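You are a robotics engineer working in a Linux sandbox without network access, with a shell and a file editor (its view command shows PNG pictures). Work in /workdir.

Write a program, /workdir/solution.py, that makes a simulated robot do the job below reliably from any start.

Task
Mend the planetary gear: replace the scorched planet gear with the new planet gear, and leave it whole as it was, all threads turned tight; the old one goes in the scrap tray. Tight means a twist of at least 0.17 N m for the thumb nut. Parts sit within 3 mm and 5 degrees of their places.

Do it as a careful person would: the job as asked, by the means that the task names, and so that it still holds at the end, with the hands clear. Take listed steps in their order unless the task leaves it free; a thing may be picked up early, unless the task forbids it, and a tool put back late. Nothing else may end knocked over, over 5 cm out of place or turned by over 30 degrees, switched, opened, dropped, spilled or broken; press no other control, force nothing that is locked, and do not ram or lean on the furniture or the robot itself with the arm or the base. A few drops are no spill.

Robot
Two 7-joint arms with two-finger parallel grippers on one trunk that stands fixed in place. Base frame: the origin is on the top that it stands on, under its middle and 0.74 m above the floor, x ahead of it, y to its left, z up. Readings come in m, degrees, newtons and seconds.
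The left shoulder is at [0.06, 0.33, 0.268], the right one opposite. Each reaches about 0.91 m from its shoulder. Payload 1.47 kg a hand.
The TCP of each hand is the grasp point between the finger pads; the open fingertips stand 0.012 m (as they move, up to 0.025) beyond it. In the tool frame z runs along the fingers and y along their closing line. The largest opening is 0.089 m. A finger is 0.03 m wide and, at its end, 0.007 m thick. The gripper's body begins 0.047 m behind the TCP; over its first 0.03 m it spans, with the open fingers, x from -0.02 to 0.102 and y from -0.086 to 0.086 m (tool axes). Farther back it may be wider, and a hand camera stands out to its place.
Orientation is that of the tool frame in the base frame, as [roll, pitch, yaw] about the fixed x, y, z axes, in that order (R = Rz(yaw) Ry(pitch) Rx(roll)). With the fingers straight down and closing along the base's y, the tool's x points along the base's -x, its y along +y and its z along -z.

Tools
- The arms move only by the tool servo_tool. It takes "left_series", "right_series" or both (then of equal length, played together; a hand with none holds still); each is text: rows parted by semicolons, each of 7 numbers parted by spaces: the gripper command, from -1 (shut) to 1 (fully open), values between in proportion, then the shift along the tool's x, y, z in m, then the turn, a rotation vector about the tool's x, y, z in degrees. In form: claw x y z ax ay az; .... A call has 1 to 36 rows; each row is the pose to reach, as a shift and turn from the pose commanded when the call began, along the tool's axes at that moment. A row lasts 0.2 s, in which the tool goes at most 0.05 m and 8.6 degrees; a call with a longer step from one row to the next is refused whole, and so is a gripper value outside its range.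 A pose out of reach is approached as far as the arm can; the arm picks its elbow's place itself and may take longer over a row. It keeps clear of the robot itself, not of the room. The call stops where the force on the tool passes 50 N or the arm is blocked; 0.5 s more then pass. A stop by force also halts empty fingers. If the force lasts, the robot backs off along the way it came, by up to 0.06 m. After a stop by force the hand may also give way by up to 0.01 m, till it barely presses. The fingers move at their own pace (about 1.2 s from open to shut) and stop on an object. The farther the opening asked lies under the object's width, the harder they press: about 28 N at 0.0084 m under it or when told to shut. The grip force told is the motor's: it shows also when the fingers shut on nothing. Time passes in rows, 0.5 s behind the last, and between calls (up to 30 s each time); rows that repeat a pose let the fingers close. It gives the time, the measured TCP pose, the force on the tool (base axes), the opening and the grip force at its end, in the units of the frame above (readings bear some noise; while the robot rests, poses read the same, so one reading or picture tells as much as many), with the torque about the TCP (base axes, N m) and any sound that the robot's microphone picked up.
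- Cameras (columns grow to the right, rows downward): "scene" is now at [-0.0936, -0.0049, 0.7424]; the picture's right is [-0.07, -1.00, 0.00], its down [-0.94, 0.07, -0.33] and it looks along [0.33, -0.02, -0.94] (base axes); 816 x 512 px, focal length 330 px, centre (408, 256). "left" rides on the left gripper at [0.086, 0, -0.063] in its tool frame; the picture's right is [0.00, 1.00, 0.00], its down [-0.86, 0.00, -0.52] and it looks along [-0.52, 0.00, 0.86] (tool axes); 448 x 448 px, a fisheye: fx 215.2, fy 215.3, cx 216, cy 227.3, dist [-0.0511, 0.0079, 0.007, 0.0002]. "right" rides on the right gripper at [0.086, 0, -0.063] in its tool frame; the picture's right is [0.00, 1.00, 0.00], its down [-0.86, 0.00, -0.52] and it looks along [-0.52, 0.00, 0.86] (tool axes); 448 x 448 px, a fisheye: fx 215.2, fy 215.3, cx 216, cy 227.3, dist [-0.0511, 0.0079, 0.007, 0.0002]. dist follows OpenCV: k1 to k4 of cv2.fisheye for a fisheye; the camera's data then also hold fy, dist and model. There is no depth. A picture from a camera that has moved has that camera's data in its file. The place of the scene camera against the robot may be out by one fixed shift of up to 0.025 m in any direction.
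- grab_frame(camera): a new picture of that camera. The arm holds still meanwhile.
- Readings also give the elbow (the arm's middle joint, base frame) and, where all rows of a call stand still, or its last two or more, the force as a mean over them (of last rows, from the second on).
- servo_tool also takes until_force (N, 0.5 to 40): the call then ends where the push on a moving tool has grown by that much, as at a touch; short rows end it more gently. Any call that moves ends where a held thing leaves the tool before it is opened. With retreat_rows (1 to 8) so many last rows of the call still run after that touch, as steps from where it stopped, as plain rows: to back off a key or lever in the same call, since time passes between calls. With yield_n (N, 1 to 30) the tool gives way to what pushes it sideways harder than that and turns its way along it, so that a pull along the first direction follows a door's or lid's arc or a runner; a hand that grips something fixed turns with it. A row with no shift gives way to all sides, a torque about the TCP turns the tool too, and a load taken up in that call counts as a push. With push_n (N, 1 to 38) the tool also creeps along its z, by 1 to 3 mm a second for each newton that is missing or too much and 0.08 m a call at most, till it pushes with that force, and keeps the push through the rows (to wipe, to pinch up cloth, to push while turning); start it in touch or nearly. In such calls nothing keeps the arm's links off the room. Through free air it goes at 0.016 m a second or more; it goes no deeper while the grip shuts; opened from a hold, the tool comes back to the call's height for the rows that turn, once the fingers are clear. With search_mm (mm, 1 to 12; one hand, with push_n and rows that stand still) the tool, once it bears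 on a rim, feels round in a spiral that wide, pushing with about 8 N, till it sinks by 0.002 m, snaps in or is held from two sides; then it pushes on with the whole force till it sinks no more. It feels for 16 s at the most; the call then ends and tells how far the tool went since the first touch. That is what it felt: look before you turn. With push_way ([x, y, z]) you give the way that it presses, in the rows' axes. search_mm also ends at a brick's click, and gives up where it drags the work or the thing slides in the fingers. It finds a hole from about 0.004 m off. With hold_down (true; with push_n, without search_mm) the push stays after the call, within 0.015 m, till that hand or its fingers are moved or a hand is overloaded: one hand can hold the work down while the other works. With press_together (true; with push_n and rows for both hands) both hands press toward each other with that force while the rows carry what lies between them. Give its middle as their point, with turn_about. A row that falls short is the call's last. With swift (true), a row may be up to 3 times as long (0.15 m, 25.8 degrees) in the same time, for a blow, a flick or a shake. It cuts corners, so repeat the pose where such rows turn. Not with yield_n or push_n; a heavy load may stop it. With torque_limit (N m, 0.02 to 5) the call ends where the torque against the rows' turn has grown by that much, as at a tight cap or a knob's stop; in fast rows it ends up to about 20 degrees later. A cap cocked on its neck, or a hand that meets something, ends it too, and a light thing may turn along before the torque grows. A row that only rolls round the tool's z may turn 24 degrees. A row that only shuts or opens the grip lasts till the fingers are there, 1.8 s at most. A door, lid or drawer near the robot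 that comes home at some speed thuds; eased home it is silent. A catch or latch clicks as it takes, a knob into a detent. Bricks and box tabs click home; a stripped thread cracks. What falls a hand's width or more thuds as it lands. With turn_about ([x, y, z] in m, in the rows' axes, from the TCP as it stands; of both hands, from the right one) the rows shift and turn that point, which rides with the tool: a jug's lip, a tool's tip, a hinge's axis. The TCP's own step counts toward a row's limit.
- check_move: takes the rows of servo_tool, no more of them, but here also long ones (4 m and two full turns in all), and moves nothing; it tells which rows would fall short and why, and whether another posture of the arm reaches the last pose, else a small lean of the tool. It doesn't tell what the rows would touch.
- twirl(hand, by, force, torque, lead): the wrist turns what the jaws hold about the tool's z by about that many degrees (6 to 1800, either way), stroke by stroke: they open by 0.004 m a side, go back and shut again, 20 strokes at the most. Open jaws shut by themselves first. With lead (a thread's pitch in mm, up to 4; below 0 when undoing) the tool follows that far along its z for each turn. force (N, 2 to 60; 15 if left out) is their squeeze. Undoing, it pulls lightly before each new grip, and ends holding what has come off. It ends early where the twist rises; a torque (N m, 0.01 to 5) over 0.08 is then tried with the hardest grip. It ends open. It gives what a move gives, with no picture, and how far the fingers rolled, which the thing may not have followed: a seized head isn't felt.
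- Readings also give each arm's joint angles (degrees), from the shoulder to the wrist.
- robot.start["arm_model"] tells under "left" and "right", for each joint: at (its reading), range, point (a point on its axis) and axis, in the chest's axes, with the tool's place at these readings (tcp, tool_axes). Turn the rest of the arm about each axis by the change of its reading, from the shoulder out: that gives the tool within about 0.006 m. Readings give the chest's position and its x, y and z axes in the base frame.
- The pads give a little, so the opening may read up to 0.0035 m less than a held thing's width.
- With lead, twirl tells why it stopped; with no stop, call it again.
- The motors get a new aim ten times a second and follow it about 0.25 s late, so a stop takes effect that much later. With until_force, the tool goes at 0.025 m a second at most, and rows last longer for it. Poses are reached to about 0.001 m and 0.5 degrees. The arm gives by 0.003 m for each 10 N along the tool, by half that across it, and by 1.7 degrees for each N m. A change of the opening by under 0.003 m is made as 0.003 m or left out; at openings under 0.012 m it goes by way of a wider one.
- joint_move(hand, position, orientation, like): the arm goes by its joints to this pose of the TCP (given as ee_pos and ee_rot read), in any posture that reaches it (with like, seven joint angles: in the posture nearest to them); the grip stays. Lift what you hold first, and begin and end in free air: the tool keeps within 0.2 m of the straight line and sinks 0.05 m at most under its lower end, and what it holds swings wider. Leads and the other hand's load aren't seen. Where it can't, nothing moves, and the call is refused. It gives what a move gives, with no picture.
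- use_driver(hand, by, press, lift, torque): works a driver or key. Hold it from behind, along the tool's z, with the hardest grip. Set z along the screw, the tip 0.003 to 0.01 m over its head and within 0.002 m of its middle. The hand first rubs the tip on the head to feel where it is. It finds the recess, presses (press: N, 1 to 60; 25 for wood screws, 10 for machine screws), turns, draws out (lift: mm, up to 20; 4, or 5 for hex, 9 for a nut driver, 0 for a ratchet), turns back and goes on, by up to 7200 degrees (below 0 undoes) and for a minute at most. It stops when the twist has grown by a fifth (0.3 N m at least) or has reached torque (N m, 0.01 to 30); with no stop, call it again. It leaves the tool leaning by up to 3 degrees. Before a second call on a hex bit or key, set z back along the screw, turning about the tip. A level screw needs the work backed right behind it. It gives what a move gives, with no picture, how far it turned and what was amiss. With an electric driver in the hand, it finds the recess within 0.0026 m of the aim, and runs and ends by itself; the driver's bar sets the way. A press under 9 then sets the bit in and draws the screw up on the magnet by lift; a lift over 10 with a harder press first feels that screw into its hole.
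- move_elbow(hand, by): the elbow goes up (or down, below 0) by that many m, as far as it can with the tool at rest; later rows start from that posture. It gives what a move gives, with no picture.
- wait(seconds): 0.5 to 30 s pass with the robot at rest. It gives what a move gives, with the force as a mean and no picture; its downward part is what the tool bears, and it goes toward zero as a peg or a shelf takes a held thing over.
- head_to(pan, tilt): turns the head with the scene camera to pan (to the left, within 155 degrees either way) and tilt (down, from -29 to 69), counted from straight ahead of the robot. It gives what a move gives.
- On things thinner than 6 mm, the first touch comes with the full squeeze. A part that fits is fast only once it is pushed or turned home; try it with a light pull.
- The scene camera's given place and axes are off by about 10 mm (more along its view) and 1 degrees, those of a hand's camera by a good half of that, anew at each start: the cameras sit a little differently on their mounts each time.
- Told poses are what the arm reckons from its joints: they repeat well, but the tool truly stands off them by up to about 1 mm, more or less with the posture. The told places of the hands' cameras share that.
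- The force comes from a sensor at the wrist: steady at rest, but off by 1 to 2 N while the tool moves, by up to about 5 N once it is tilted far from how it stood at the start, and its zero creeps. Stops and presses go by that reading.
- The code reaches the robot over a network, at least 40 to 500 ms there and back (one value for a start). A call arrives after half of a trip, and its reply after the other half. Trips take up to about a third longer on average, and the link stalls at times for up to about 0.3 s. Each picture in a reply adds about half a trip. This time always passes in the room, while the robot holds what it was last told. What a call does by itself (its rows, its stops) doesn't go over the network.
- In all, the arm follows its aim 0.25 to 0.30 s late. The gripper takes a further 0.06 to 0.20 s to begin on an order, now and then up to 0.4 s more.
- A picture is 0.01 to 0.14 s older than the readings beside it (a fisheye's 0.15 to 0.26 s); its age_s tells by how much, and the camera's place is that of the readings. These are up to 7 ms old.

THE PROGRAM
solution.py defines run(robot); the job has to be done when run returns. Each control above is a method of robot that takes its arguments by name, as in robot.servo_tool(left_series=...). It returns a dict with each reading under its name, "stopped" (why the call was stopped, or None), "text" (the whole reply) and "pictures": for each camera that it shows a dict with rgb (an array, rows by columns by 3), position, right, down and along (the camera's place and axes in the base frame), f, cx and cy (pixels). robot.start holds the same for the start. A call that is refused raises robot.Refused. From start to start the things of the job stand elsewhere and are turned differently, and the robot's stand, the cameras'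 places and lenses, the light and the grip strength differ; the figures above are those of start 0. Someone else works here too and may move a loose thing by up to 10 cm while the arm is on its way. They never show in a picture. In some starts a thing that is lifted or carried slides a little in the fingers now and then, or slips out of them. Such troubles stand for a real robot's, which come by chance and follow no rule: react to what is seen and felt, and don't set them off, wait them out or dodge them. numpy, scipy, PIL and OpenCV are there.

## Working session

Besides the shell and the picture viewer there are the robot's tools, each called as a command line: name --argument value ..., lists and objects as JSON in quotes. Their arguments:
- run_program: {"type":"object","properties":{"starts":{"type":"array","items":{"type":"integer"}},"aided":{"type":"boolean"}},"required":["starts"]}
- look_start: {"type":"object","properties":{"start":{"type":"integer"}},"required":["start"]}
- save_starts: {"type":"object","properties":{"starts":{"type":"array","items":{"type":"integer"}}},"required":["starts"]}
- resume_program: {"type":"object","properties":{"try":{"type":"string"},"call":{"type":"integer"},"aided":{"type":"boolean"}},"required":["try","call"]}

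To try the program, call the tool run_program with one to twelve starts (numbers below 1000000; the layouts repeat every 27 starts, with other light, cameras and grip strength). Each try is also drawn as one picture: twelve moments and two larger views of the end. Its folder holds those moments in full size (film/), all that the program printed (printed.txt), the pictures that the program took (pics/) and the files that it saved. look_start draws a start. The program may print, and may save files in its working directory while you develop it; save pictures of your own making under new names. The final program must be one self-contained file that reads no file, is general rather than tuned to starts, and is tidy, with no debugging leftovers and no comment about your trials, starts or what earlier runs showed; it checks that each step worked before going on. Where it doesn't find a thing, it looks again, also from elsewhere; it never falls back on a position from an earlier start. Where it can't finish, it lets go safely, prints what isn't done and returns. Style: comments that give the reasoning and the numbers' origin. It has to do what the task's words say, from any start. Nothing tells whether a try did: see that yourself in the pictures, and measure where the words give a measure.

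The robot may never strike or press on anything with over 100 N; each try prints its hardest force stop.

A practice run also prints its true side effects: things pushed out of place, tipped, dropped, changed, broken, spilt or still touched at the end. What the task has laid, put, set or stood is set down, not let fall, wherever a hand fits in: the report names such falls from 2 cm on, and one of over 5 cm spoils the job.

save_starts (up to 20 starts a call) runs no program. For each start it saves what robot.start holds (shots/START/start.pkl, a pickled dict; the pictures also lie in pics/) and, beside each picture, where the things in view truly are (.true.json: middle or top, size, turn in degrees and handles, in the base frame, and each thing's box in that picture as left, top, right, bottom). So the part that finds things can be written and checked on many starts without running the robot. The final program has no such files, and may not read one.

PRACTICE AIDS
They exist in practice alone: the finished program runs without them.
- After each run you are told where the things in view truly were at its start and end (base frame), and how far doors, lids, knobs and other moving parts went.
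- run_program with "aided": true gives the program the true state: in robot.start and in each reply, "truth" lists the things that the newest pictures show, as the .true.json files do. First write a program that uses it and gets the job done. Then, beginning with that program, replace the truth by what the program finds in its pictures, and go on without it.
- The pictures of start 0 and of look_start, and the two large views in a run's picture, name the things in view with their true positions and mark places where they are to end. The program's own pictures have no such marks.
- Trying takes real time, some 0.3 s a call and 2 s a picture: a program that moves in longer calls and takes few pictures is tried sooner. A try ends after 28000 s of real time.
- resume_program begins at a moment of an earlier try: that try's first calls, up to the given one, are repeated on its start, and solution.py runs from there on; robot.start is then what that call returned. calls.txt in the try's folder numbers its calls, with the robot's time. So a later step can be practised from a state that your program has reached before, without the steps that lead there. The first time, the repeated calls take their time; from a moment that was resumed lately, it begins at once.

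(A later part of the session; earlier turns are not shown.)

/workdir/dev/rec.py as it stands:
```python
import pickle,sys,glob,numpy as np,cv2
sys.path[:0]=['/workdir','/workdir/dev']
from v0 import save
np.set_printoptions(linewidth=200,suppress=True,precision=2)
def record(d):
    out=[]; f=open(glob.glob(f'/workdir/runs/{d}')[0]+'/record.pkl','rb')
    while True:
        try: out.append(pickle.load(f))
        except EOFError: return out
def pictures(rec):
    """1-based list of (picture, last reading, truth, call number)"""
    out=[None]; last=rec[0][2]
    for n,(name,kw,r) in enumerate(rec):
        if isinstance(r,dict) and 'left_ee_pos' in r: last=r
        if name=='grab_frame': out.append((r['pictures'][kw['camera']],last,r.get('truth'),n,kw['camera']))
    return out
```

```bash
cd /workdir && sed -n 470,899p src/d_job.py
```

```text
        self.bench.mark(middle[:2], kind.radius + 0.004, True)
        for at, hold, width in self.grips(part, middle, axes):
            with contextlib.suppress(OutOfReach):
                self.approach([at], width + CLEARANCE)
                break
        else:
            raise OutOfReach(f'the {kind.name} lies where the hand does not get at it')
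        note('grip', at, hold.hang, hold.offset, hold.pitch, width)
        part.balks.append((at[3:], width))
        arm.lower(at[2] + 0.008)
        landed = arm.touch(at[2], 3, 0.002)
        if landed > at[2] + 0.006:
            raise Trouble('the hand met something on its way down')
        if arm.reply['stopped']:
            arm.rise(landed + 0.002)
        hold.hang += self.close_on(kind, width, 0.005)[2] - at[2]
        self.hold = hold
        self.pull_free(at[2] + 0.03)
        part.astray, part.balks, part.rounds = False, [], part.rounds + (axes[2, 2] < 0.9)

    # ------------------------------------------------------------ putting down

    def free_spots(self, part):
        """Spots on the mat with room for the part and the fingers, the handiest first."""
        xy, kind = self.bench.xy, part.kind
        spare = self.room(part) - max(kind.radius, kind.opening / 2 + 0.014)
        # An upright hand needs 0.2 m from the arms' bases and 0.12 m from the mast;
        # with 0.09 m more, the part is still in reach after someone has moved it.
        leeway = np.min([length(xy) - 0.12] + [length(xy - arm.base) - 0.2 for arm in self.arms], 0)
        # What is put down aslant may topple, and the hand then needs room all round to right it.
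        plenty = 0.022 + 0.0006 * abs(self.hold.pitch) + 0.03 * part.rounds * (kind is NUT)
        cost = length(xy - self.seat(part)) - 3 * np.minimum(spare, plenty) - np.minimum(leeway, 0.09)
        # The hand's body sweeps 0.14 m round the TCP, from 0.08 m up.
        cost += ndimage.gaussian_filter(1. * (self.bench.leaflet > 0.08), 0.07 / Bench.STEP)
        cost[(spare < 0.006) | (leeway < 0) | (xy[..., 0] < 0.05)] = np.inf
        while np.isfinite(cost.min()):
            spot = xy.reshape(-1, 2)[cost.argmin()]
            cost[length(xy - spot) < 0.025] = np.inf
            yield spot

    def set_down(self, at):
        """Lower the part until it is borne, let go and draw back; returns the pose at which it was let go."""
        arm = self.arm
        # A part may have slid down by 6 mm in the fingers, and a perched one sits as much too high in them.
        # One that is held aslant may have swung as well.
        arm.lower(at[2] + 0.008 + 0.0004 * abs(self.hold.pitch))
        arm.touch(at[2] - 0.012, 2, 0.002)
        end = arm.pose()
        note('set down', self.hold.part.kind.name, end[2] - at[2], bool(arm.reply['stopped']))
        arm.fingers(arm.read('finger_gap') + 0.016)
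        self.hold = None
        arm.lift(end[2] + 0.04)
        return end

    def park(self):
        """Stand the part in the hand on a free spot of the mat."""
        hold, arm = self.hold, self.arm
        part, kind = hold.part, hold.part.kind
        for spot, _ in zip(self.free_spots(part), range(25)):
            poses = [hold.tool_pose(spot, 0, yaw) for yaw in arm.yaws(spot)]
            try:
                at = self.approach(self.ranked(poses, part, 0.004)[:6])
            except OutOfReach:
                continue
            view, now = arm.look(), arm.pose()
            view.hide(now[:3] + hold.points() * [1.3, 1.3, 1] @ tool_axes(now).T)
            self.bench.renew(view, spot)
            if self.bench.lookup(self.room(part), spot) > kind.radius + 0.004:
                break
        else:
            raise Trouble(f'there is no room to put the {kind.name} down')
        note('over spot', kind.name, spot, at[3], now[2] - at[2])
        # Should something unseen be in the way, the next try goes elsewhere.
        self.bench.mark(spot, 0.015, False)
        end = self.set_down(at)
        part.place, part.turn = end[:2] + turned(hold.offset, end[3]), end[3] + hold.turn
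        # What a steeply pitched hand has put down may lie anyhow, and needs a look from all sides.
        found = self.sight(arm.look(), part, 0.03) if abs(hold.pitch) < 20 else None
        note('parked', found, part.place, part.turn)
        if found is None:
            raise Astray(f'the {kind.name} is not seen to stand where it was put')
        part.place, part.rounds = found[0], 0

    def tray_poses(self, centre, turn):
        """Ways to hold the old planet on the tray's floor, upright if that can be reached.

        Close to an arm's base the hand must lean away from it; the planet then stands on its rim.
        """
        hold, poses, costs = self.hold, [], []
        base = min((arm.base for arm in self.arms), key=lambda base: length(centre - base))
        play = TRAY_HALF - 0.003 - 0.025 - 0.008  # less the wall, the planet and a margin
        away = turned(centre - base, -turn)
        for share in (0, 1):
            spot = centre + turned(share * play * np.clip(2 * away / length(away), -1, 1), turn)
            for tilt in (0, 12, 24, 34):
                for yaw in np.arange(-88, 89, 22):
                    at = pose(spot, 0, yaw, *(tilt * unit(azimuth(base - centre) - yaw)))
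                    at[:3] -= tool_axes(at) @ [hold.offset[0], -hold.offset[1], hold.hang]
                    at[2] += TRAY_FLOOR + 0.025 * math.sin(math.radians(tilt))
                    poses.append(at)
                    costs.append(tilt * 3e-4 + share * 2e-3 + abs(yaw) * 2e-5)
        costs = costs + np.maximum(self.crowding(poses, self.old, OLD.opening) - 0.007, 0)
        return [poses[k] for k in np.argsort(costs)]

    def in_tray(self, view):
        """Whether this view shows the old planet in the tray."""
        tray = find_tray(view, self.bench.tray, 0.13)
        if tray is None:
            return False
        inside = grid((0, 0), TRAY_HALF[0], 0.002)
        brown = view.masks(tray[0] + turned(inside, tray[1]), TRAY_FLOOR + OLD.waist)['brown']
        area = (brown & (abs(inside) < TRAY_HALF - 0.003).all(-1)).sum() * 0.002 ** 2
        note('in tray', area / (math.pi * OLD.radius ** 2))
        return area > 0.7 * math.pi * OLD.radius ** 2

    def has_fallen_in(self, part):
        """Whether the old planet has slipped into the tray and may stay as it lies.

        One that leans on the rim is laid in anew, unless three tries have not got it out.
        """
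        views = self.look_round(part.place)
        if not any(map(self.in_tray, views)):
            return False
        self.falls_in += 1
        lie = self.lie_in(views, part, self.bench.tray)
        note('fallen in', lie)
        # Flat on the floor its middle is 0.016 high, and on the rim 0.024 or more.
        return lie is None or lie[0][2] < 0.021 or self.falls_in > 3

    def scrap(self, part):
        """Lay the old planet in the tray."""
        arm = self.arm
        if part.astray and self.has_fallen_in(part):
            return
        if part.place is None:
            self.take_off(part)
        else:
            self.stand_on_mat(part)
            self.pick_up(part)
        tray, at = (self.bench.tray, 0), None
        for _ in range(6):
            if at is None:
                at = self.approach(self.tray_poses(*tray))
            view, now = arm.look(), arm.pose()
            view.hide(now[:3] + self.hold.points() * [1.3, 1.3, 1] @ tool_axes(now).T)
            found = find_tray(view, self.bench.tray, 0.13)
            note('tray', tray, found, at, now[2] - at[2])
            if found is None:
                # The search goes high, so the planet waits on the mat meanwhile.
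                self.park()
                found = self.search(lambda view: find_tray(view, self.bench.tray, 0.4))
                if found is None:
                    raise Trouble('the scrap tray is not to be seen')
                self.pick_up(part)
            elif length(found[0] - tray[0]) < 0.005 and abs(wrap(found[1] - tray[1], 180)) < 9:
                break
            tray, self.bench.tray, at = found, found[0], None
        else:
            raise Trouble('the scrap tray does not stay in its place')
        part.place = self.set_down(at)[:2]
        arm.lift(TRAVEL)
        if not self.confirm(self.in_tray, part.place):
            raise Astray('the scorched planet is not in the tray')

    # ------------------------------------------------------------ putting together

    def hover(self, yaws):
        """Hold the part over its seat and see that it has not slid; returns the yaw and the view."""
        hold, kind = self.hold, self.hold.part.kind
        at = self.approach([hold.tool_pose(self.seat(hold.part), kind.seat, yaw) for yaw in yaws])
        view, seen = self.inspect(hold.part, hold.hang)
        note('hover', kind.name, hold.offset, seen, self.arm.pose()[2] - hold.hang)
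        # From one camera a slide along the fingers looks like one across them, so the grip is made anew.
        if seen is None or length(seen - hold.offset) > 0.0012:
            raise Trouble(f'the {kind.name} has slid in the fingers')
        hold.offset = seen
        return at[3], view

    def probe(self, yaw, rim, inside, force):
        """Find the hole: set the part down, a little aside each time, until its foot passes below
        `inside`. It is lifted off the rim between tries, as dragging would tilt it in the fingers."""
        arm, hold = self.arm, self.hold
        for aside in PROBES:
            arm.settle(hold.tool_pose(self.seat(hold.part) + aside, rim + 0.003, yaw))
            foot = arm.touch(hold.hang + inside - 0.004, force, 0.002) - hold.hang
            note('probe', hold.part.kind.name, aside, 'foot', foot, 'F', arm.read('ft_force'))
            if foot < inside:
                return
            if foot > rim + 0.0012:
                # Nothing stands higher than the rim, so the part must reach lower than it did.
                hold.hang += foot - rim
                raise Trouble(f'the {hold.part.kind.name} has shifted in the fingers')
            arm.rise(hold.hang + rim + 0.004, 0.01)
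        raise Trouble(f'the {hold.part.kind.name} does not find its place')

    def wiggle_home(self, swings):
        """Lower the part on its pin. Where teeth or studs bear it, rock it until it drops in."""
        arm, hold = self.arm, self.hold
        seat = hold.part.kind.seat
        for swing in (0, *swings):
            if swing:
                turns = swing * np.array([1, 2, 3, 2, 1, 0, -1, -2, -3, -2, -1, 0]) / 3
                arm.play([(SHUT, arm.aim + TURN * by) for by in turns], push_n=3)
            foot = arm.touch(hold.hang + seat - 0.003, 4) - hold.hang
            note('home', hold.part.kind.name, swing, foot - seat, 'F', arm.read('ft_force'))
            if foot < seat + 0.0015:
                return
        raise Trouble(f'the {hold.part.kind.name} does not go home')

    def hand_over(self):
        """From here on the gear holds the part: after a mishap it must be taken off like any other."""
        self.hold.part.place, self.hold = None, None

    def let_go(self, kind):
        self.arm.fingers(kind.opening)
        self.arm.rise(TRAVEL, 0.02)

    def check_top(self, part, within):
        """Seen aslant, a part that sits too high seems shifted by over half as much."""
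        seat = self.seat(part)

        def sits(view):
            top = find_top(view, part.kind, seat, part.kind.seat)
            note('fitted', part.kind.name, None if top is None else top - seat)
            return top is not None and length(top - seat) < within

        if not self.confirm(sits, seat):
            raise Trouble(f'the {part.kind.name} does not sit in its place')

    def turn_in_hand(self, view):
        at, hold = self.arm.pose(), self.hold
        return find_turn(view, hold.part.kind, at[:2] + turned(hold.offset, at[3]), at[2] - hold.hang)

    def fit_planet(self, part):
        arm, tooth = self.arm, 360 / TEETH
        yaw, view = self.hover(self.like_yaws(part.stud, 180))
        mesh, turn, seen = meshing_turn(view, arm.centre, part.stud), yaw + self.hold.turn, self.turn_in_hand(view)
        note('planet turn', None if seen is None else wrap(seen - turn, tooth))
        # It may have turned as it was gripped, but between the fingers its teeth show only to 2 degrees.
        if seen is not None and abs(wrap(seen - turn, tooth)) > 2.5:
            turn = seen
        # The bronze bush, 0.038 high, is the tight place; the other gears' teeth come 8 mm lower.
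        self.probe(yaw + wrap(mesh - turn, tooth), 0.038, 0.033, 3)
        self.wiggle_home((5, 10, 10))
        self.hand_over()
        # Rocking drives the other gears as well, so the planet turns them back to where they stood.
        for _ in range(3):
            off = wrap(meshing_turn(arm.look(), arm.centre, part.stud) - self.mesh, tooth)
            note('train off', off)
            if abs(off) < 2:
                break
            arm.play([(SHUT, arm.aim - TURN * off)] * 2)
        self.let_go(NEW)

    def fit_carrier(self, part):
        arm, hold, stud = self.arm, self.hold, self.nuts[0].stud
        # Its arms are alike, but where the wrist easily allows it each goes back on its own stud.
        yaw, view = self.hover(sorted(self.like_yaws(stud - hold.turn, 120),
                                      key=lambda yaw: abs(yaw) > 100 or abs(wrap(yaw + hold.turn - stud)) > 60))
        turn = self.turn_in_hand(view)
        note('carrier turn', None if turn is None else wrap(stud - turn, 120))
        if turn is not None:
            yaw += wrap(stud - turn, 120)
        self.probe(yaw, SHAFT_TOP, SHAFT_TOP - 0.006, 3)
        arm.lower(hold.hang + STUD_TOP + 0.003)
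        self.wiggle_home((2, 4, 7))
        self.hand_over()
        self.let_go(CARRIER)
        # Turned far enough, it would have come down just as deep beside the studs.
        turn = find_turn(arm.look(), CARRIER, arm.centre, CARRIER.seat)
        note('fitted carrier', None if turn is None else wrap(stud - turn, 120))
        part.turn = stud if turn is None else turn
        if abs(wrap(part.turn - stud, 120)) > 4:
            raise Trouble('the carrier has missed the studs')

    def fit_wheel(self, part):
        """The wheel snaps onto the shaft at about 18 N; at 27 N the pads would slip down it."""
        arm, hang = self.arm, self.hold.hang
        yaw = self.hover([float(np.clip(wrap(-self.hold.turn), -limit, limit)) for limit in (120, 86, 0)])[0]
        self.probe(yaw, SHAFT_TOP, SHAFT_TOP - 0.003, 4)
        arm.touch(hang + WHEEL.seat - 0.003, 4)
        arm.play([(SHUT, arm.aim)] * 12, push_n=24)
        snapped = 'snap' in arm.reply['text']
        note('wheel', snapped, arm.pose()[2] - hang - WHEEL.seat, arm.read('ft_force'))
        arm.play([(SHUT, arm.aim + UP * GIVE * arm.read('ft_force')[2])] * 2)
        if not snapped and not arm.holds_fast():
            raise Trouble('the hand wheel does not snap on')
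        self.hand_over()
        part.turn = 0
        self.let_go(WHEEL)
        self.check_top(part, 0.003)

    def fit_nut(self, part):
        arm, hold = self.arm, self.hold
        self.hover([STROKE / 2])
        self.probe(STROKE / 2, STUD_TOP, STUD_TOP - 0.0017, 3)
        if not arm.can(roll(arm.aim, -STROKE)):
            raise OutOfReach('the wrist has no room to turn the nut')
        self.hand_over()
        # 1 mm too deep is a push of 3 N, which makes the thread catch.
        begin = arm.aim - UP * 0.001
        # The 5.7 mm of thread take 15 strokes; the last ones go slowly, to stop soon at the seat.
        for stroke in range(24):
            path = line(begin, begin - TURN * STROKE, turn=23.9 if stroke < 11 else 10)
            stopped = arm.play([(SHUT, at) for at in [begin, *path]], **({} if stroke < 11 else {'torque_limit': 0.16}))
            if stroke == 3 and not arm.holds_fast():
                self.hold, part.place = hold, self.seat(part)
                raise Trouble('the thread of a thumb nut does not catch')
            begin = pose(self.seat(part), max(begin[2] - LEAD * STROKE / 360, NUT.seat + hold.hang), STROKE / 2)
            self.wind_back(begin)
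            if stopped:
                note('screw', stroke)
                part.twist = self.tighten()
                if part.twist:
                    break
                self.wind_back(begin)
        else:
            raise Trouble('a thumb nut does not come tight')
        self.let_go(NUT)
        self.check_top(part, 0.0015)

    def wind_back(self, begin):
        """Let go of the nut, turn the wrist back and grip anew."""
        arm = self.arm
        back = [arm.aim, *roll(arm.aim, begin[3] - arm.aim[3]), begin]
        arm.play([(NUT.opening, at) for at in back] + [(SHUT, begin)])

    def tighten(self):
        """Turn on in steps of 4 degrees (0.04 N m each) until the twist is safely over 0.17 N m.

        A reading scatters by 0.02 N m and may be off by 0.03. Under a weak grip the pads ride over
        the nut's facets, so there it is the peak that counts. Returns that twist, or 0 short of it.
        """
        arm, twists, peak = self.arm, [0], 0
        for step in range(30):
            arm.play([(SHUT, arm.aim - TURN * 4)])
            twists.append(float(arm.read('torque')[2]))
            peak = max(peak, np.mean(twists[-2:]))
            if peak > (0.265 if step < 20 else 0.225):
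                note('tighten', ' '.join('%.2f' % t for t in twists))
                return peak
        note('tighten FAILED', ' '.join('%.2f' % t for t in twists))
        return 0.0

    def fit(self, part):
        """Put a part into the gear. It is always taken from the mat, where the grip can be measured."""
        self.stand_on_mat(part)
        self.pick_up(part)
        {NEW: self.fit_planet, CARRIER: self.fit_carrier, NUT: self.fit_nut, WHEEL: self.fit_wheel}[part.kind](part)

    # ------------------------------------------------------------ the whole

    def draw_back(self, part):
        """Open the fingers just enough to be free of the part, and go straight up."""
        arm = self.arm
        arm.fingers(min(max(part.kind.opening, arm.read('finger_gap') + 0.008), WIDE))
        arm.lift(TRAVEL)
        # Yawing a pitched hand would wind the arm up into its joints' ends.
        arm.play([(arm.opening, at) for at in line(arm.aim, pose(arm.aim, *arm.aim[2:4]))])

    def persist(self, step, part):
        """Do a step. After a mishap get clear, and go at it again from wherever the part is by then."""
        mishap, change_arms = None, False
        for attempt in range(1, ATTEMPTS + 1):
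            try:
                if mishap and self.hold is None:
                    self.draw_back(part)
                elif mishap:
                    self.park()
                if change_arms:
                    self.bring_in(self.arms[self.arm is self.arms[0]], self.bench.centre)
                    change_arms = False
                elif self.arm.tangled():
                    self.bring_in(self.arm, self.bench.centre)
                if self.arm.centre is None:
                    self.calibrate(self.bench.centre)
                return step(part)
            except (Trouble, self.robot.Refused) as trouble:
                note('MISHAP', part.kind.name, repr(trouble))
                if isinstance(trouble, Astray):
                    if self.hold is not None or part.place is None:
                        part.place = self.arm.pose()[:2]
                    self.hold, part.astray = None, True
                elif mishap and self.hold is None and part.place is not None:
                    part.astray = True
                # Where one arm fails again and again, the other brings its own posture and camera.
                change_arms |= isinstance(trouble, OutOfReach) or attempt % 6 == 0
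                mishap = trouble
        raise mishap

    def work(self):
        """Returns what is left undone."""
        steps = [(f'take off the {part.kind.name}', self.stand_on_mat, part)
                 for part in (self.wheel, *self.nuts, self.carrier)]
        steps += [('scrap the scorched planet', self.scrap, self.old)]
        steps += [(f'fit the {part.kind.name}', self.fit, part)
                  for part in (self.new, self.carrier, *self.nuts, self.wheel)]
        try:
            self.survey()
            while steps:
                self.persist(*steps[0][1:])
                steps.pop(0)
        except Exception as trouble:  # whatever it is, the hand must still let go safely
            note('GIVE UP', repr(trouble), traceback.format_exc()[-150:])
            print('Giving up:', trouble)
        return [text for text, _, _ in steps]

    def leave(self):
        """Put down what may still be in the hand, and take the arm away."""
        arm = self.arm
        with contextlib.suppress(Trouble, self.robot.Refused):
            if self.hold is not None:
                for _ in range(4):
                    arm.touch(arm.aim[2] - 0.04, 3)
                    if arm.reply['stopped']:
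                        break
        with contextlib.suppress(Trouble, self.robot.Refused):
            arm.fingers(min(arm.read('finger_gap') + 0.012, WIDE))
            arm.stand_by()


def run(robot):
    job = Job(robot)
    undone = job.work()
    if job.arm is not None:
        job.leave()
    if undone:
        print('Not done:', ', '.join(undone))
    else:
        print('The planetary gear is mended. Thumb nuts:', ', '.join(f'{nut.twist:.2f} N m' for nut in job.nuts))
```

```bash
cd /workdir && ls runs/047_start12 runs/047_start12/film | head -40 && cat dev/nsum.sh dev/toss.sh && cat dev/benches.py && cat /tmp/dbg2.py
```

```text
runs/047_start12:
calls.txt
film
film.png
lies.pkl
log.txt
pics
printed.txt
record.pkl
solution.py

runs/047_start12/film:
00_0s.png
01_42s.png
02_87s.png
03_182s.png
04_285s.png
05_437s.png
06_642s.png
07_797s.png
08_982s.png
09_1280s.png
10_1574s.png
11_1848s.png
#!/bin/sh
for d in runs/$1; do echo "== $d"; awk '/TOSS/{printf "\n"} /FALLEN/{gsub(/[\[\]]/,""); printf " (%.2f %.2f z%.1f)",$(NF-5),$(NF-4),$NF} / grip \[/{gsub(/[\[\]]/,""); printf " p%d>%d",$9,$(NF-1)} /MISHAP/&&!/seen to stand/{sub(/.*\(/,""); printf " {%s}",substr($0,2,28)} /RIGHTED/{printf " OK %ds",$5} /FAILED|CRASH|passed its limit/{printf " !!%s",$0} END{print ""}' $d/log.txt; done
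#!/bin/sh
sh build.sh; (cat main.py; echo; echo "import pickle"; echo "$1"; cat dev/toss.py src/z_dev.py) > solution.py; python -c "import ast;ast.parse(open('solution.py').read())"
"""Replay the survey of recorded runs; cache the Bench's free grid."""
import sys,glob,pickle,os; sys.path[:0]=['/workdir','/workdir/dev']
import numpy as np
from rec import *
import main as M
M.note=lambda *a:None
class Stop(Exception): pass
class Replay:
    class Refused(Exception): pass
        s.f=open(path,'rb'); s.start=pickle.load(s.f)[2]
    def __getattr__(s,name):
        def call(**kw):
            n,k,r=pickle.load(s.f)
            if n!=name: raise Stop(n+'!='+name)
            if isinstance(r,str): raise s.Refused(r)
            return r
        return call
def job_of(d):
    j=M.Job(Replay(f'/workdir/runs/{d}/record.pkl')); j.survey(); return j
if __name__=='__main__':
    out={}
    for p in sorted(glob.glob('/workdir/runs/0[23]*/record.pkl')):
        d=p.split('/')[-2]
        if int(d[:3])<27: continue
        try: j=job_of(d)
        except Exception as e: print(d,'skip',repr(e)[:60]); continue
        out[d]=j.bench; print(d,end=' ',flush=True)
    pickle.dump(out,open('/workdir/dev/benches.pkl','wb'))
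    print(sorted({int(d.split('start')[1])%27 for d in out}))
import sys,glob; sys.path[:0]=['/workdir','/workdir/dev']
from benches import *
from main import *
g=M.Job.grips; N=[0]
class Done(BaseException): pass
def hook(self,part,middle,axes):
    N[0]+=1
    if N[0] in (1,2,4,8):
        print('--',middle,axes[:,2])
        piece=part.kind.stack[1]; width=2*piece[0]
        some=[w for yaw in self.arm.yaws(middle,11.25) for pitch in PITCHES if (w:=best_grip(part,middle,axes,piece,yaw,pitch))]
        cr=self.crowding([w[1] for w in some],part,width+CLEARANCE)
        for (c,at,h),k in sorted(zip(some,cr),key=lambda t:t[0][0])[:7]: print('  cost %.1f crowd %.1f yaw %.0f pitch %.0f end %.0f z %.3f'%(1e3*c,1e3*k,at[3],at[4],h.pitch,at[2]))
        pickle.dump((self.heights(part),middle),open(f'/tmp/h{N[0]}.pkl','wb'))
    if N[0]==8: raise Done
    return g(self,part,middle,axes)
M.Job.grips=hook
try: M.Job(Replay(f'/workdir/runs/045_start118/record.pkl')).work()
except Done: pass
```

```bash
cd /workdir && cat src/b_vision.py | sed -n 1,140p; cat dev/toss.py
```

```text
# ---------------------------------------------------------------------------------- seeing

class View:
    """A picture that can be sampled at points of the room.

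    mount corrects the told camera: a shift and a rotation vector, both in its own axes.
    mat is the mat's hue in this camera. Colours count from it, which cancels the colour cast.
    """

    def __init__(self, picture, mount=np.zeros(6), mat=None):
        self.picture, self.mat = picture, mat
        self.rgb = picture['rgb'].astype(np.float32)
        self.told_place = np.array(picture['position'], float)
        self.told_axes = np.array([picture[k] for k in ('right', 'down', 'along')], float).T
        self.place, self.axes = self.mounted(mount)
        # A fisheye's corners are black.
        self.clear = ndimage.minimum_filter(cv2.blur(self.rgb.max(-1), (5, 5)), 5) > 7

    def mounted(self, mount):
        return (self.told_place + self.told_axes @ mount[:3],
                self.told_axes @ Rotation.from_rotvec(mount[3:6]).as_matrix())

    def rays(self, xy, z):
        """Directions to the points, in the camera's axes."""
        z = np.broadcast_to(z, xy.shape[:-1])[..., None]
        return (np.concatenate([xy, z], -1) - self.place) @ self.axes

    def pixels(self, xy, z):
        ray, picture = self.rays(xy, z), self.picture
        if picture.get('model') == 'fisheye':
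            off = length(ray[..., :2]) + 1e-12
            angle = np.arctan2(off, ray[..., 2])
            scale = angle * np.polyval([*picture['dist'][::-1], 1], angle ** 2) / off
        else:
            scale = 1 / np.maximum(ray[..., 2], 1e-3)
        focal = [picture['f'], picture.get('fy', picture['f'])]
        return (ray[..., :2] * scale[..., None] * focal + [picture['cx'], picture['cy']]).astype(np.float32)

    def cast(self, points, z):
        """Where the camera's rays through these points meet the level z."""
        rays = points - self.place
        return self.place[:2] + rays[..., :2] * (z - self.place[2]) / rays[..., 2:]

    def hide(self, points):
        """Count what lies behind the hull of these points as unseen."""
        hull = cv2.convexHull(self.pixels(points[:, :2], points[:, 2])).round().astype(np.int32)
        self.clear &= cv2.fillConvexPoly(np.ones(self.clear.shape, np.uint8), hull, 0) > 0

    def sample(self, xy, z):
        return cv2.remap(self.rgb, self.pixels(xy, z), None, cv2.INTER_CUBIC).clip(0)

    def sees(self, xy, z):
        return cv2.remap(self.clear.astype(np.uint8), self.pixels(xy, z), None, cv2.INTER_NEAREST) > 0

    def learn_mat(self, centre):
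        """Take the commonest hue round the gear's base plate (0.09 to its sides) for the mat's."""
        xy = grid(centre, 0.19, 0.003)
        hues = hue(self.sample(xy, 0))[self.sees(xy, 0) & (length(xy - centre) > 0.12)]
        guesses = hues[::len(hues) // 200 + 1]
        near = length(guesses[:, None] - hues) < 0.05
        self.mat = hues[near[near.sum(1).argmax()]].mean(0)

    def mat_level(self):
        """How bright the mat is over the whole picture."""
        rgb = cv2.resize(self.rgb, None, fx=0.25, fy=0.25, interpolation=cv2.INTER_AREA)
        mat = length(hue(rgb) - self.mat) < 0.12
        return np.median(rgb[..., 1][mat]) if mat.any() else rgb.mean()

    def masks(self, xy, z):
        """What the points of a patch look like.

        Counted from the green mat, whose own hue scatters by 0.04, anything grey lies at about
        (0.24, 0.15), the brown planet at (0.7, -0.25), and red at 0.7 or more with blue above 0.
        The black nuts are glossy, and may outshine the mat where they catch the light.
        """
        rgb, seen = cv2.GaussianBlur(self.sample(xy, z), (0, 0), 0.7), self.sees(xy, z)
        tint = hue(rgb) - self.mat
        red, blue = tint[..., 0], tint[..., 1]
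        mat = seen & (length(tint) < 0.12)
        light = rgb[..., 1] / (np.median(rgb[..., 1][mat]) if mat.mean() > 0.1 else self.mat_level())
        grey = ~mat & (length(tint - [0.24, 0.15]) < 0.22)
        return {'seen': seen, 'mat': mat, 'steel': grey & (light > 0.7), 'white': grey & (light > 0.95),
                'black': grey & (light < 1.4), 'shade': light < 0.6,
                'red': (red > 0.55) & (blue > 0),
                'brown': (red > 0.45) & (red < 1.1) & (blue < 0) & (blue > -0.7)}


def hue(rgb):
    """Red and blue against green, as logarithms; the 8 grey levels tame the grain of dark places."""
    level = np.log(rgb + 8)
    return level[..., [0, 2]] - level[..., [1]]


def blueness(rgb):
    return rgb[..., 2] - rgb[..., 0]


def redness(rgb):
    return rgb[..., 0] - rgb[..., 1]


def darkness(rgb):
    return -rgb.mean(-1)


def stencil(outline, band):
    """A kernel that gives the mean inside an outline less the mean in a band round it.

    outline holds each point's distance from it, below 0 inside.
    """
    inside, round_it = outline < 0, (outline > band[0]) & (outline < band[1])
    return inside / inside.sum() - round_it / round_it.sum()


def correlate(image, kernel):
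    return cv2.filter2D(image.astype(np.float32), -1, kernel.astype(np.float32), borderType=cv2.BORDER_CONSTANT)


def edge_points(view, centre, z, radius, slack, signal, angles):
    """Where signal falls most steeply outward, along spokes; and how steeply."""
    step, margin = 0.0002, 10
    reach = round(slack / step) + margin
    radii = radius + np.arange(-reach, reach + 1) * step
    spokes = unit(angles)
    profile = signal(view.sample(centre + spokes[:, None] * radii[:, None], z))
    fall = -ndimage.gaussian_filter1d(profile, 2.5, axis=1, order=1)
    rows, peak = np.arange(len(spokes)), fall[:, margin:-margin].argmax(1) + margin
    before, top, after = (fall[rows, peak + k] for k in (-1, 0, 1))
    between = np.clip(0.5 * (after - before) / (2 * top - before - after + 1e-9), -1, 1)
    return centre + spokes * (radii[peak] + step * between)[:, None], top


def fit_circle(view, centre, z, radius, signal, angles=np.arange(0, 360, 6), any_size=True):
    """Centre, radius and scatter of a round edge that lies within 2 mm of the guess."""
    design = np.c_[unit(angles), np.full(len(angles), any_size)]
    for slack in (0.002, 0.0014, 0.001):
        points, steep = edge_points(view, centre, z, radius, slack, signal, angles)
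        beyond, miss = length(points - centre) - radius, np.zeros(len(angles))
        for _ in range(5):
            weight = np.clip(steep / (np.median(steep) + 1e-9), 0.01, 1) / np.hypot(1, miss / 0.0003)


# dev only: toss a loose part about and get it back on its foot
_locate0 = Job.locate
_NAMES = {WHEEL: 'hand wheel', NUT: 'thumb nut', CARRIER: 'planet carrier', OLD: 'scorched planet gear', NEW: 'planet gear'}
def _truth(job, part):
    others = [m for k, m in job.others(part) if k is part.kind]
    if part.kind is NEW and job.old.place is None: pass
    return [(np.array(t['centre']), t['tilt']) for t in job.arm.reply.get('truth', []) if t['name'] == _NAMES[part.kind]
            and all(length(np.array(t['centre']) - o) > 0.006 for o in others)]
def _locate(self, part):
    try:
        return _locate0(self, part)
    finally:
        note('TRUE', _truth(self, part))
Job.locate = _locate
_lie0 = Job.lie_in
def _lie(self, views, part, near):
    pickle.dump(dict(name=part.kind.name, near=near, truth=_truth(self, part), pic=_STATE['pic'], others=[(k.name, m) for k, m in self.others(part)],
                     bench=(self.bench.xy[0, 0], self.bench.heights().astype(np.float32), self.bench.off_plate.astype(np.float32), self.bench.corners, self.bench.tray, self.carrier.turn),
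                     views=[(v.picture, v.place, v.axes, v.mat, v.clear.copy()) for v in views]), _LIES)
    _LIES.flush()
    return _lie0(self, views, part, near)
Job.lie_in = _lie
_LIES = open('lies.pkl', 'wb')


def run(robot):
    job = Job(robot)
    rng = np.random.default_rng(SEED + int(abs(robot.start['pictures']['scene']['position'][0]) * 1e7) % 100000)
    job.survey()
    if STRIP:
        for part in (job.wheel, *job.nuts, job.carrier)[:STRIP]:
            job.persist(job.stand_on_mat, part)
    for name in TOSSES:
        part = {'new': job.new, 'wheel': job.wheel, 'nut': job.nuts[0], 'carrier': job.carrier}[name]
        job.persist(lambda part: (job.stand_on_mat(part), job.pick_up(part)), part)
        arm = job.arm
        room = job.room(part)
        ok = (room > 0.03) & (length(job.bench.xy - arm.centre) < 0.19) & (job.bench.xy[..., 0] > 0.13) & (abs(job.bench.xy[..., 1]) < 0.17)
        spots = job.bench.xy[ok]
        for _ in range(40):
            xy = spots[rng.integers(len(spots))]
            at = pose(xy, HEIGHT, rng.uniform(-100, 100), rng.uniform(*TILT))
            if job.bench.clashes([at], hand_points(0.04), job.heights(part))[0] > -0.02:
                continue
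            path = through([arm.aim, pose(arm.aim, 0.15, *arm.aim[3:]), pose(at, 0.15, at[3]), pose(at, 0.15, *at[3:]), at])
            if arm.can(path):
                break
        else:
            note('NO TOSS')
            job.park()
            continue
        try:
            arm.follow(path)
        except Trouble as e:
            note('toss trouble', repr(e))
        note('TOSS', part.kind.name, at)
        arm.fingers(0.07)
        robot.wait(seconds=1.5)
        job.hold, part.place, part.astray = None, xy, True
        job.draw_back(part)
        t0 = _STATE['t']
        try:
            job.persist(job.stand_on_mat, part)
            note('RIGHTED', _STATE['t'] - t0, _truth(job, part))
        except Exception as e:
            note('FAILED', repr(e))
            break
    job.leave()
```

View /workdir/runs/047_start12/film.png

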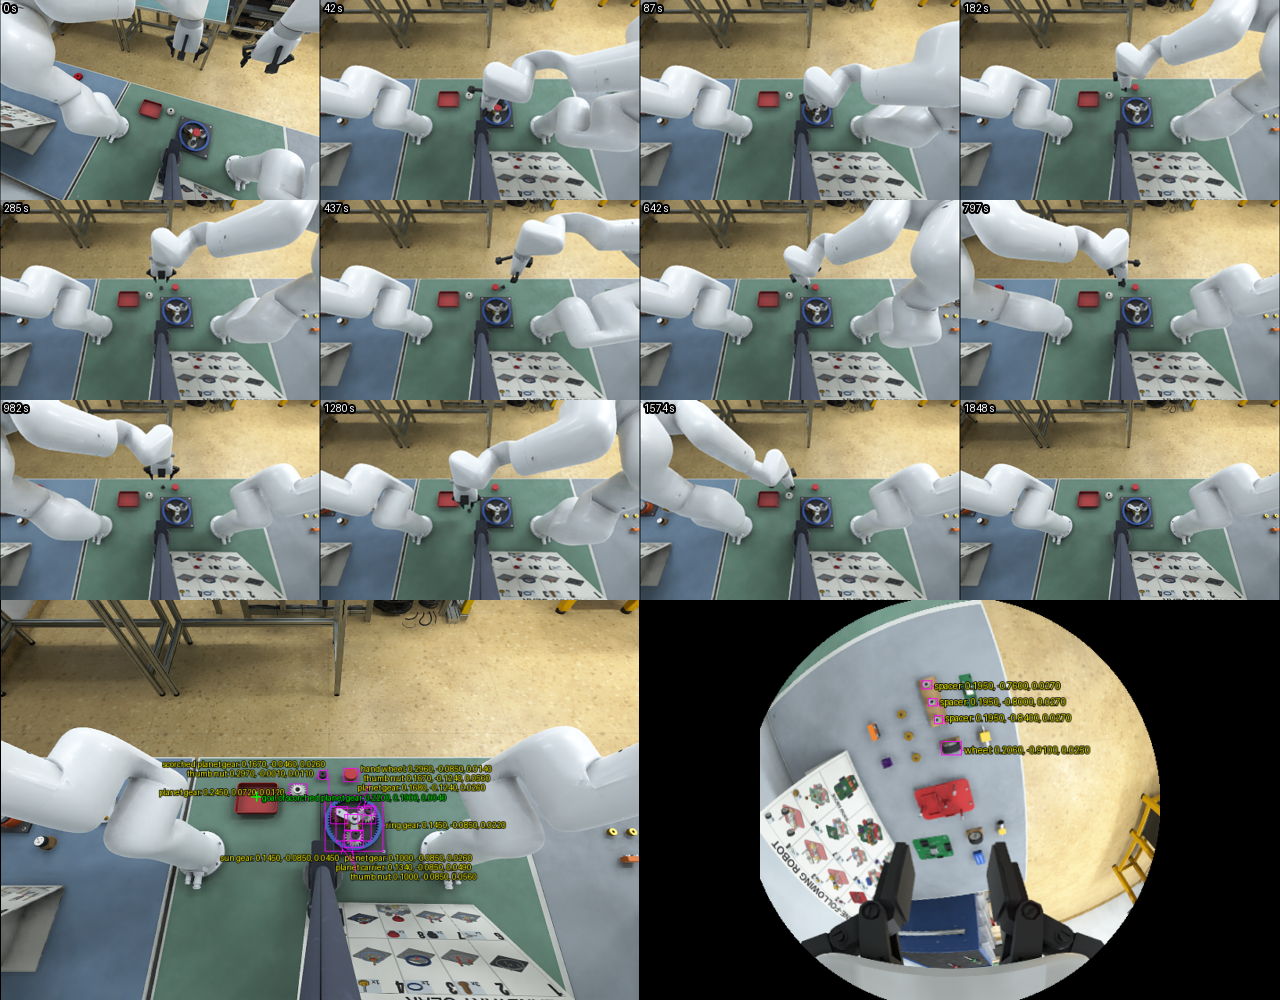

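```bash
cd /workdir && sh dev/nsum.sh '047_*'
```

```text
== runs/047_start1

 (0.27 -0.07 z0.4) p38>-25 (0.26 -0.12 z1.0) p0>0 OK 82s
 (0.31 0.22 z0.0) p50>-25 (0.29 0.15 z1.0) p0>0 OK 88s
 (0.32 0.17 z0.4) p50>-13 OK 41s
 (0.30 -0.03 z0.0) p50>-25 {the fingers are empty')} (0.25 0.06 z0.0) p-12>60 {the hand met something on it} (0.25 0.06 z0.0) p50>-25 {the hand met something on it} (0.25 0.06 z0.0) p12>60 {the hand met something on it} (0.25 0.06 z0.0) p-12>60 {the hand met something on it} (0.25 0.06 z0.0) p50>-25 {the hand met something on it} (0.25 0.06 z0.0) p12>60 {the hand met something on it} (0.25 0.06 z0.0) p-12>60 {the hand met something on it} (0.25 0.06 z0.0) p12>-42 {the hand met something on it} (0.25 0.06 z0.0) p12>-42 {the hand met something on it} (0.25 0.06 z0.0) p-12>-25 {the hand met something on it} (0.25 0.06 z0.0) p-12>60 {the hand met something on it} (0.25 0.06 z0.0) p12>-42 {the hand met something on it} (0.25 0.06 z0.0) p50>-25 {the hand met something on it} (0.25 0.06 z0.0) p12>-42 {the hand met something on it} (0.25 0.06 z0.0) p50>-25 {the hand met something on it} (0.25 0.06 z0.0) p-12>-25 {the hand met something on it} (0.25 0.06 z0.0) p12>60 {the hand met something on it} (0.25 0.06 z0.0) p-12>60 {the hand met something on it} (0.25 0.06 z0.0) p-12>60 {the hand met something on it} !!1190s c784 p127 FAILED Trouble('the hand met something on its way down')
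== runs/047_start10

 (0.29 -0.10 z-1.0) p-12>60 (0.23 -0.18 z0.4) p-12>51 (0.23 -0.21 z1.0) p0>0 {the fingers are empty')} (0.16 -0.24 z0.0) p50>60 (0.23 -0.21 z0.0) p50>-25 (0.23 -0.21 z1.0) p0>0 OK 426s
 (0.31 0.15 z0.0) p-12>60 (0.24 -0.18 z1.0) p0>0 OK 113s
 (0.26 0.17 z-1.0) p-12>60 (0.24 -0.18 z0.4) p-12>51 (0.22 -0.21 z1.0) p0>0 OK 164s
 (0.28 -0.13 z0.0) p50>-25 (0.29 0.12 z1.0) p0>0 OK 102s
 (0.26 0.20 z0.4) p38>-25 (0.26 -0.16 z1.0) p0>0 OK 110s
 (0.30 -0.12 z0.0) p60>-30 (0.26 -0.17 z1.0) p0>0 {the arm fell short of its ai} OK 173s
== runs/047_start12

 (0.31 0.03 z0.4) p50>-13 OK 53s
 (0.32 -0.21 z0.0) p-12>60 (0.29 0.00 z1.0) p0>0 OK 85s
 (0.30 -0.13 z0.0) p12>60 (0.30 -0.01 z0.0) p0>60 (0.30 -0.01 z0.0) p12>60 (0.30 -0.01 z0.0) p12>60 (0.30 -0.01 z0.0) p12>60 (0.30 -0.01 z0.0) p12>60 (0.30 -0.01 z0.0) p0>60 (0.31 -0.01 z0.0) p12>60 (0.30 -0.01 z0.0) p12>60 (0.30 -0.01 z0.0) p12>60 (0.30 -0.01 z0.0) p12>60 (0.30 -0.01 z0.0) p12>60 (0.30 -0.01 z0.0) p12>60 (0.30 -0.01 z0.0) p0>60 (0.30 -0.01 z0.0) p12>60 (0.30 -0.01 z0.0) p12>60 {the fingers are empty')} (0.27 0.05 z0.4) p25>-38 (0.15 0.07 z-1.0) p-12>60 (0.29 0.01 z0.4) p0>60 (0.30 -0.00 z1.0) p12>12 OK 982s
 (0.34 -0.19 z0.0) p50>-25 (0.15 0.07 z1.0) p0>0 OK 84s
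 (0.31 0.07 z-1.0) p-12>60 (0.28 0.01 z0.4) p0>60 (0.30 -0.00 z1.0) p0>0 OK 129s
 (0.29 0.03 z-1.0) p-12>60 (0.29 0.01 z0.4) p0>60 (0.30 -0.00 z1.0) p0>0 OK 128s
== runs/047_start9

 (0.26 0.03 z0.0) p50>60 {the hand met something on it} (0.26 0.03 z0.4) p25>-38 (0.24 0.23 z0.0) p-12>60 (0.34 0.33 z1.0) p0>0 OK 202s
 (0.29 -0.03 z0.0) p0>60 (0.24 0.23 z0.4) p-12>51 (0.35 0.32 z1.0) p0>0 OK 157s
 (0.30 0.12 z0.0) p-12>60 (0.25 0.25 z1.0) p0>0 OK 113s
 (0.29 0.12 z0.4) p-12>51 (0.28 -0.24 z1.0) p0>0 OK 83s
 (0.24 0.20 z0.0) p50>-25 (0.25 0.22 z1.0) p0>0 OK 86s
 (0.30 0.14 z0.0) p0>60 (0.24 0.23 z0.0) p50>-25 (0.24 0.24 z1.0) p0>0 OK 131s
```

```bash
cd /workdir && for d in runs/0[234]*; do if [ -f $d/log.txt ] && ! grep -q "TOSS\|INJECT\|inject" $d/solution.py 2>/dev/null; then n=$(grep -c "fingers are empty" $d/log.txt); echo "$d $n"; fi; done | awk '{t++; if($2>0)s++} END{print t" natural runs, "s" with empties"}'; for d in runs/0[234]*; do if [ -f $d/log.txt ] && ! grep -q "TOSS\|INJECT\|inject" $d/solution.py 2>/dev/null; then grep -A6 "fingers are empty" $d/log.txt | grep "fingers are empty\|FALLEN\|in tray" | cut -c1-130 | sed "s#^#${d#runs/} #"; fi; done | head -120
```

```text
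118 natural runs, 23 with empties
021_start10  301s c133 p19 MISHAP thumb nut Astray('the fingers are empty')
021_start10  417s c184 p23 MISHAP thumb nut Astray('the fingers are empty')
021_start10  542s c288 p46 MISHAP carrier Astray('the fingers are empty')
021_start10  563s c301 p47 MISHAP carrier Astray('the fingers are empty')
021_start10  579s c311 p48 MISHAP carrier Astray('the fingers are empty')
021_start10  594s c321 p49 MISHAP carrier Astray('the fingers are empty')
021_start10  612s c332 p50 MISHAP carrier Astray('the fingers are empty')
021_start10  627s c342 p51 MISHAP carrier Astray('the fingers are empty')
021_start10  645s c353 p52 MISHAP carrier Astray('the fingers are empty')
021_start10  665s c366 p53 MISHAP carrier Astray('the fingers are empty')
021_start14  576s c277 p33 MISHAP new planet Astray('the fingers are empty')
021_start21  604s c351 p57 MISHAP scorched planet Astray('the fingers are empty')
021_start21  608s c355 p58 in tray 0.0000
021_start21  672s c423 p75 in tray 0.0000
021_start21  735s c491 p92 in tray 0.0000
021_start22  577s c308 p50 MISHAP scorched planet Astray('the fingers are empty')
021_start22  582s c312 p51 in tray 0.1276
027_start34  546s c275 p37 MISHAP carrier Astray('the fingers are empty')
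027_start34  584s c303 p43 FALLEN carrier [0.2146 -0.2495 0.0100] [0.0000 0.0000 1.0]
027_start38  564s c288 p40 MISHAP carrier Astray('the fingers are empty')
027_start38  582s c303 p43 FALLEN carrier [0.3134 0.2657 0.0100] [0.0000 0.0000 1.0]
027_start38  631s c334 p48 MISHAP carrier Astray('the fingers are empty')
027_start38  649s c349 p51 FALLEN carrier [0.3171 0.1936 0.0100] [0.0000 0.0000 1.0]
027_start39  579s c279 p38 MISHAP carrier Astray('the fingers are empty')
027_start39  597s c294 p41 FALLEN carrier [0.1151 0.0300 0.0200] [0.0825 0.0834 1.0]
027_start45  572s c255 p34 MISHAP new planet Astray('the fingers are empty')
027_start45  593s c270 p37 FALLEN new planet [0.1183 0.1682 0.0140] [-0.0038 0.0870 1.0]
027_start46  567s c281 p38 MISHAP carrier Astray('the fingers are empty')
027_start46  585s c296 p41 FALLEN carrier [0.3258 0.2125 0.0100] [0.0000 0.0000 1.0]
029_start37  511s c249 p33 MISHAP new planet Astray('the fingers are empty')
029_start37  547s c277 p39 FALLEN new planet [0.3369 0.0765 0.0140] [0.0870 0.0038 1.0]
030_start62  502s c265 p35 MISHAP new planet Astray('the fingers are empty')
030_start62  520s c280 p38 FALLEN new planet [0.1734 -0.0722 0.0130] [-0.0863 0.0152 -1.0]
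030_start62 1293s c1774 p152 MISHAP new planet Astray('the fingers are empty')
030_start62 1307s c1809 p154 FALLEN new planet [0.2600 -0.0780 0.0180] [0.2132 0.1845 1.0]
030_start62 1316s c1814 p154 MISHAP new planet Astray('the fingers are empty')
030_start62 1330s c1849 p156 FALLEN new planet [0.2600 -0.0780 0.0180] [0.2132 0.1845 1.0]
030_start62 1342s c1854 p156 MISHAP new planet Astray('the fingers are empty')
030_start62 1361s c1890 p158 FALLEN new planet [0.2600 -0.0790 0.0180] [0.1728 0.1427 1.0]
030_start62 1371s c1895 p158 MISHAP new planet Astray('the fingers are empty')
030_start62 1384s c1930 p160 FALLEN new planet [0.2580 -0.0790 0.0180] [0.2499 0.1525 1.0]
030_start62 1396s c1935 p160 MISHAP new planet Astray('the fingers are empty')
030_start62 1413s c1971 p162 FALLEN new planet [0.2580 -0.0790 0.0180] [0.1657 0.1488 1.0]
030_start62 1422s c1976 p162 MISHAP new planet Astray('the fingers are empty')
030_start62 1436s c2011 p164 FALLEN new planet [0.2590 -0.0780 0.0200] [0.1728 0.1427 1.0]
038_start58  902s c480 p50 MISHAP thumb nut Astray('the fingers are empty')
038_start66  454s c190 p22 MISHAP thumb nut Astray('the fingers are empty')
039_start67  539s c297 p39 MISHAP carrier Astray('the fingers are empty')
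039_start67  554s c312 p42 FALLEN carrier [0.2584 -0.0742 0.0240] [0.2000 0.2026 0.96]
039_start71  509s c259 p34 MISHAP new planet Astray('the fingers are empty')
039_start71  526s c274 p37 FALLEN new planet [0.1487 -0.1165 0.0120] [0.0000 0.0000 1.0]
041_start80  561s c266 p35 MISHAP new planet Astray('the fingers are empty')
042_start103  514s c253 p33 MISHAP new planet Astray('the fingers are empty')
042_start103  546s c280 p39 FALLEN new planet [0.2007 -0.1815 0.0120] [0.0870 0.0038 1.00]
042_start82  581s c352 p39 MISHAP carrier Astray('the fingers are empty')
042_start82  596s c367 p42 FALLEN carrier [0.2235 -0.0249 0.0220] [0.0864 -0.0873 0.99]
042_start90  489s c231 p28 MISHAP scorched planet Astray('the fingers are empty')
042_start90  494s c236 p29 margin tray 0.9311 True @in_tray
042_start90  494s c236 p29 in tray 1.1986
042_start92  432s c207 p25 MISHAP carrier Astray('the fingers are empty')
042_start92  448s c222 p28 FALLEN carrier [0.1547 0.0352 0.0480] [0.0872 0.0000 1.00]
044_start101  565s c277 p38 MISHAP carrier Astray('the fingers are empty')
044_start101  612s c308 p44 FALLEN carrier [0.2670 0.1952 0.0140] [0.0000 0.0000 1.0]
044_start105  770s c367 p48 MISHAP thumb nut Astray('the fingers are empty')
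045_start118  463s c224 p28 MISHAP scorched planet Astray('the fingers are empty')
045_start118  482s c239 p31 margin tray 0.9388 True @in_tray
045_start118  482s c239 p31 in tray 0.0000
045_start118  482s c239 p31 margin tray 0.9418 True @in_tray
045_start118  482s c239 p31 in tray 0.0000
045_start118  482s c239 p31 margin tray 0.9575 True @in_tray
045_start118  482s c239 p31 in tray 0.0000
```

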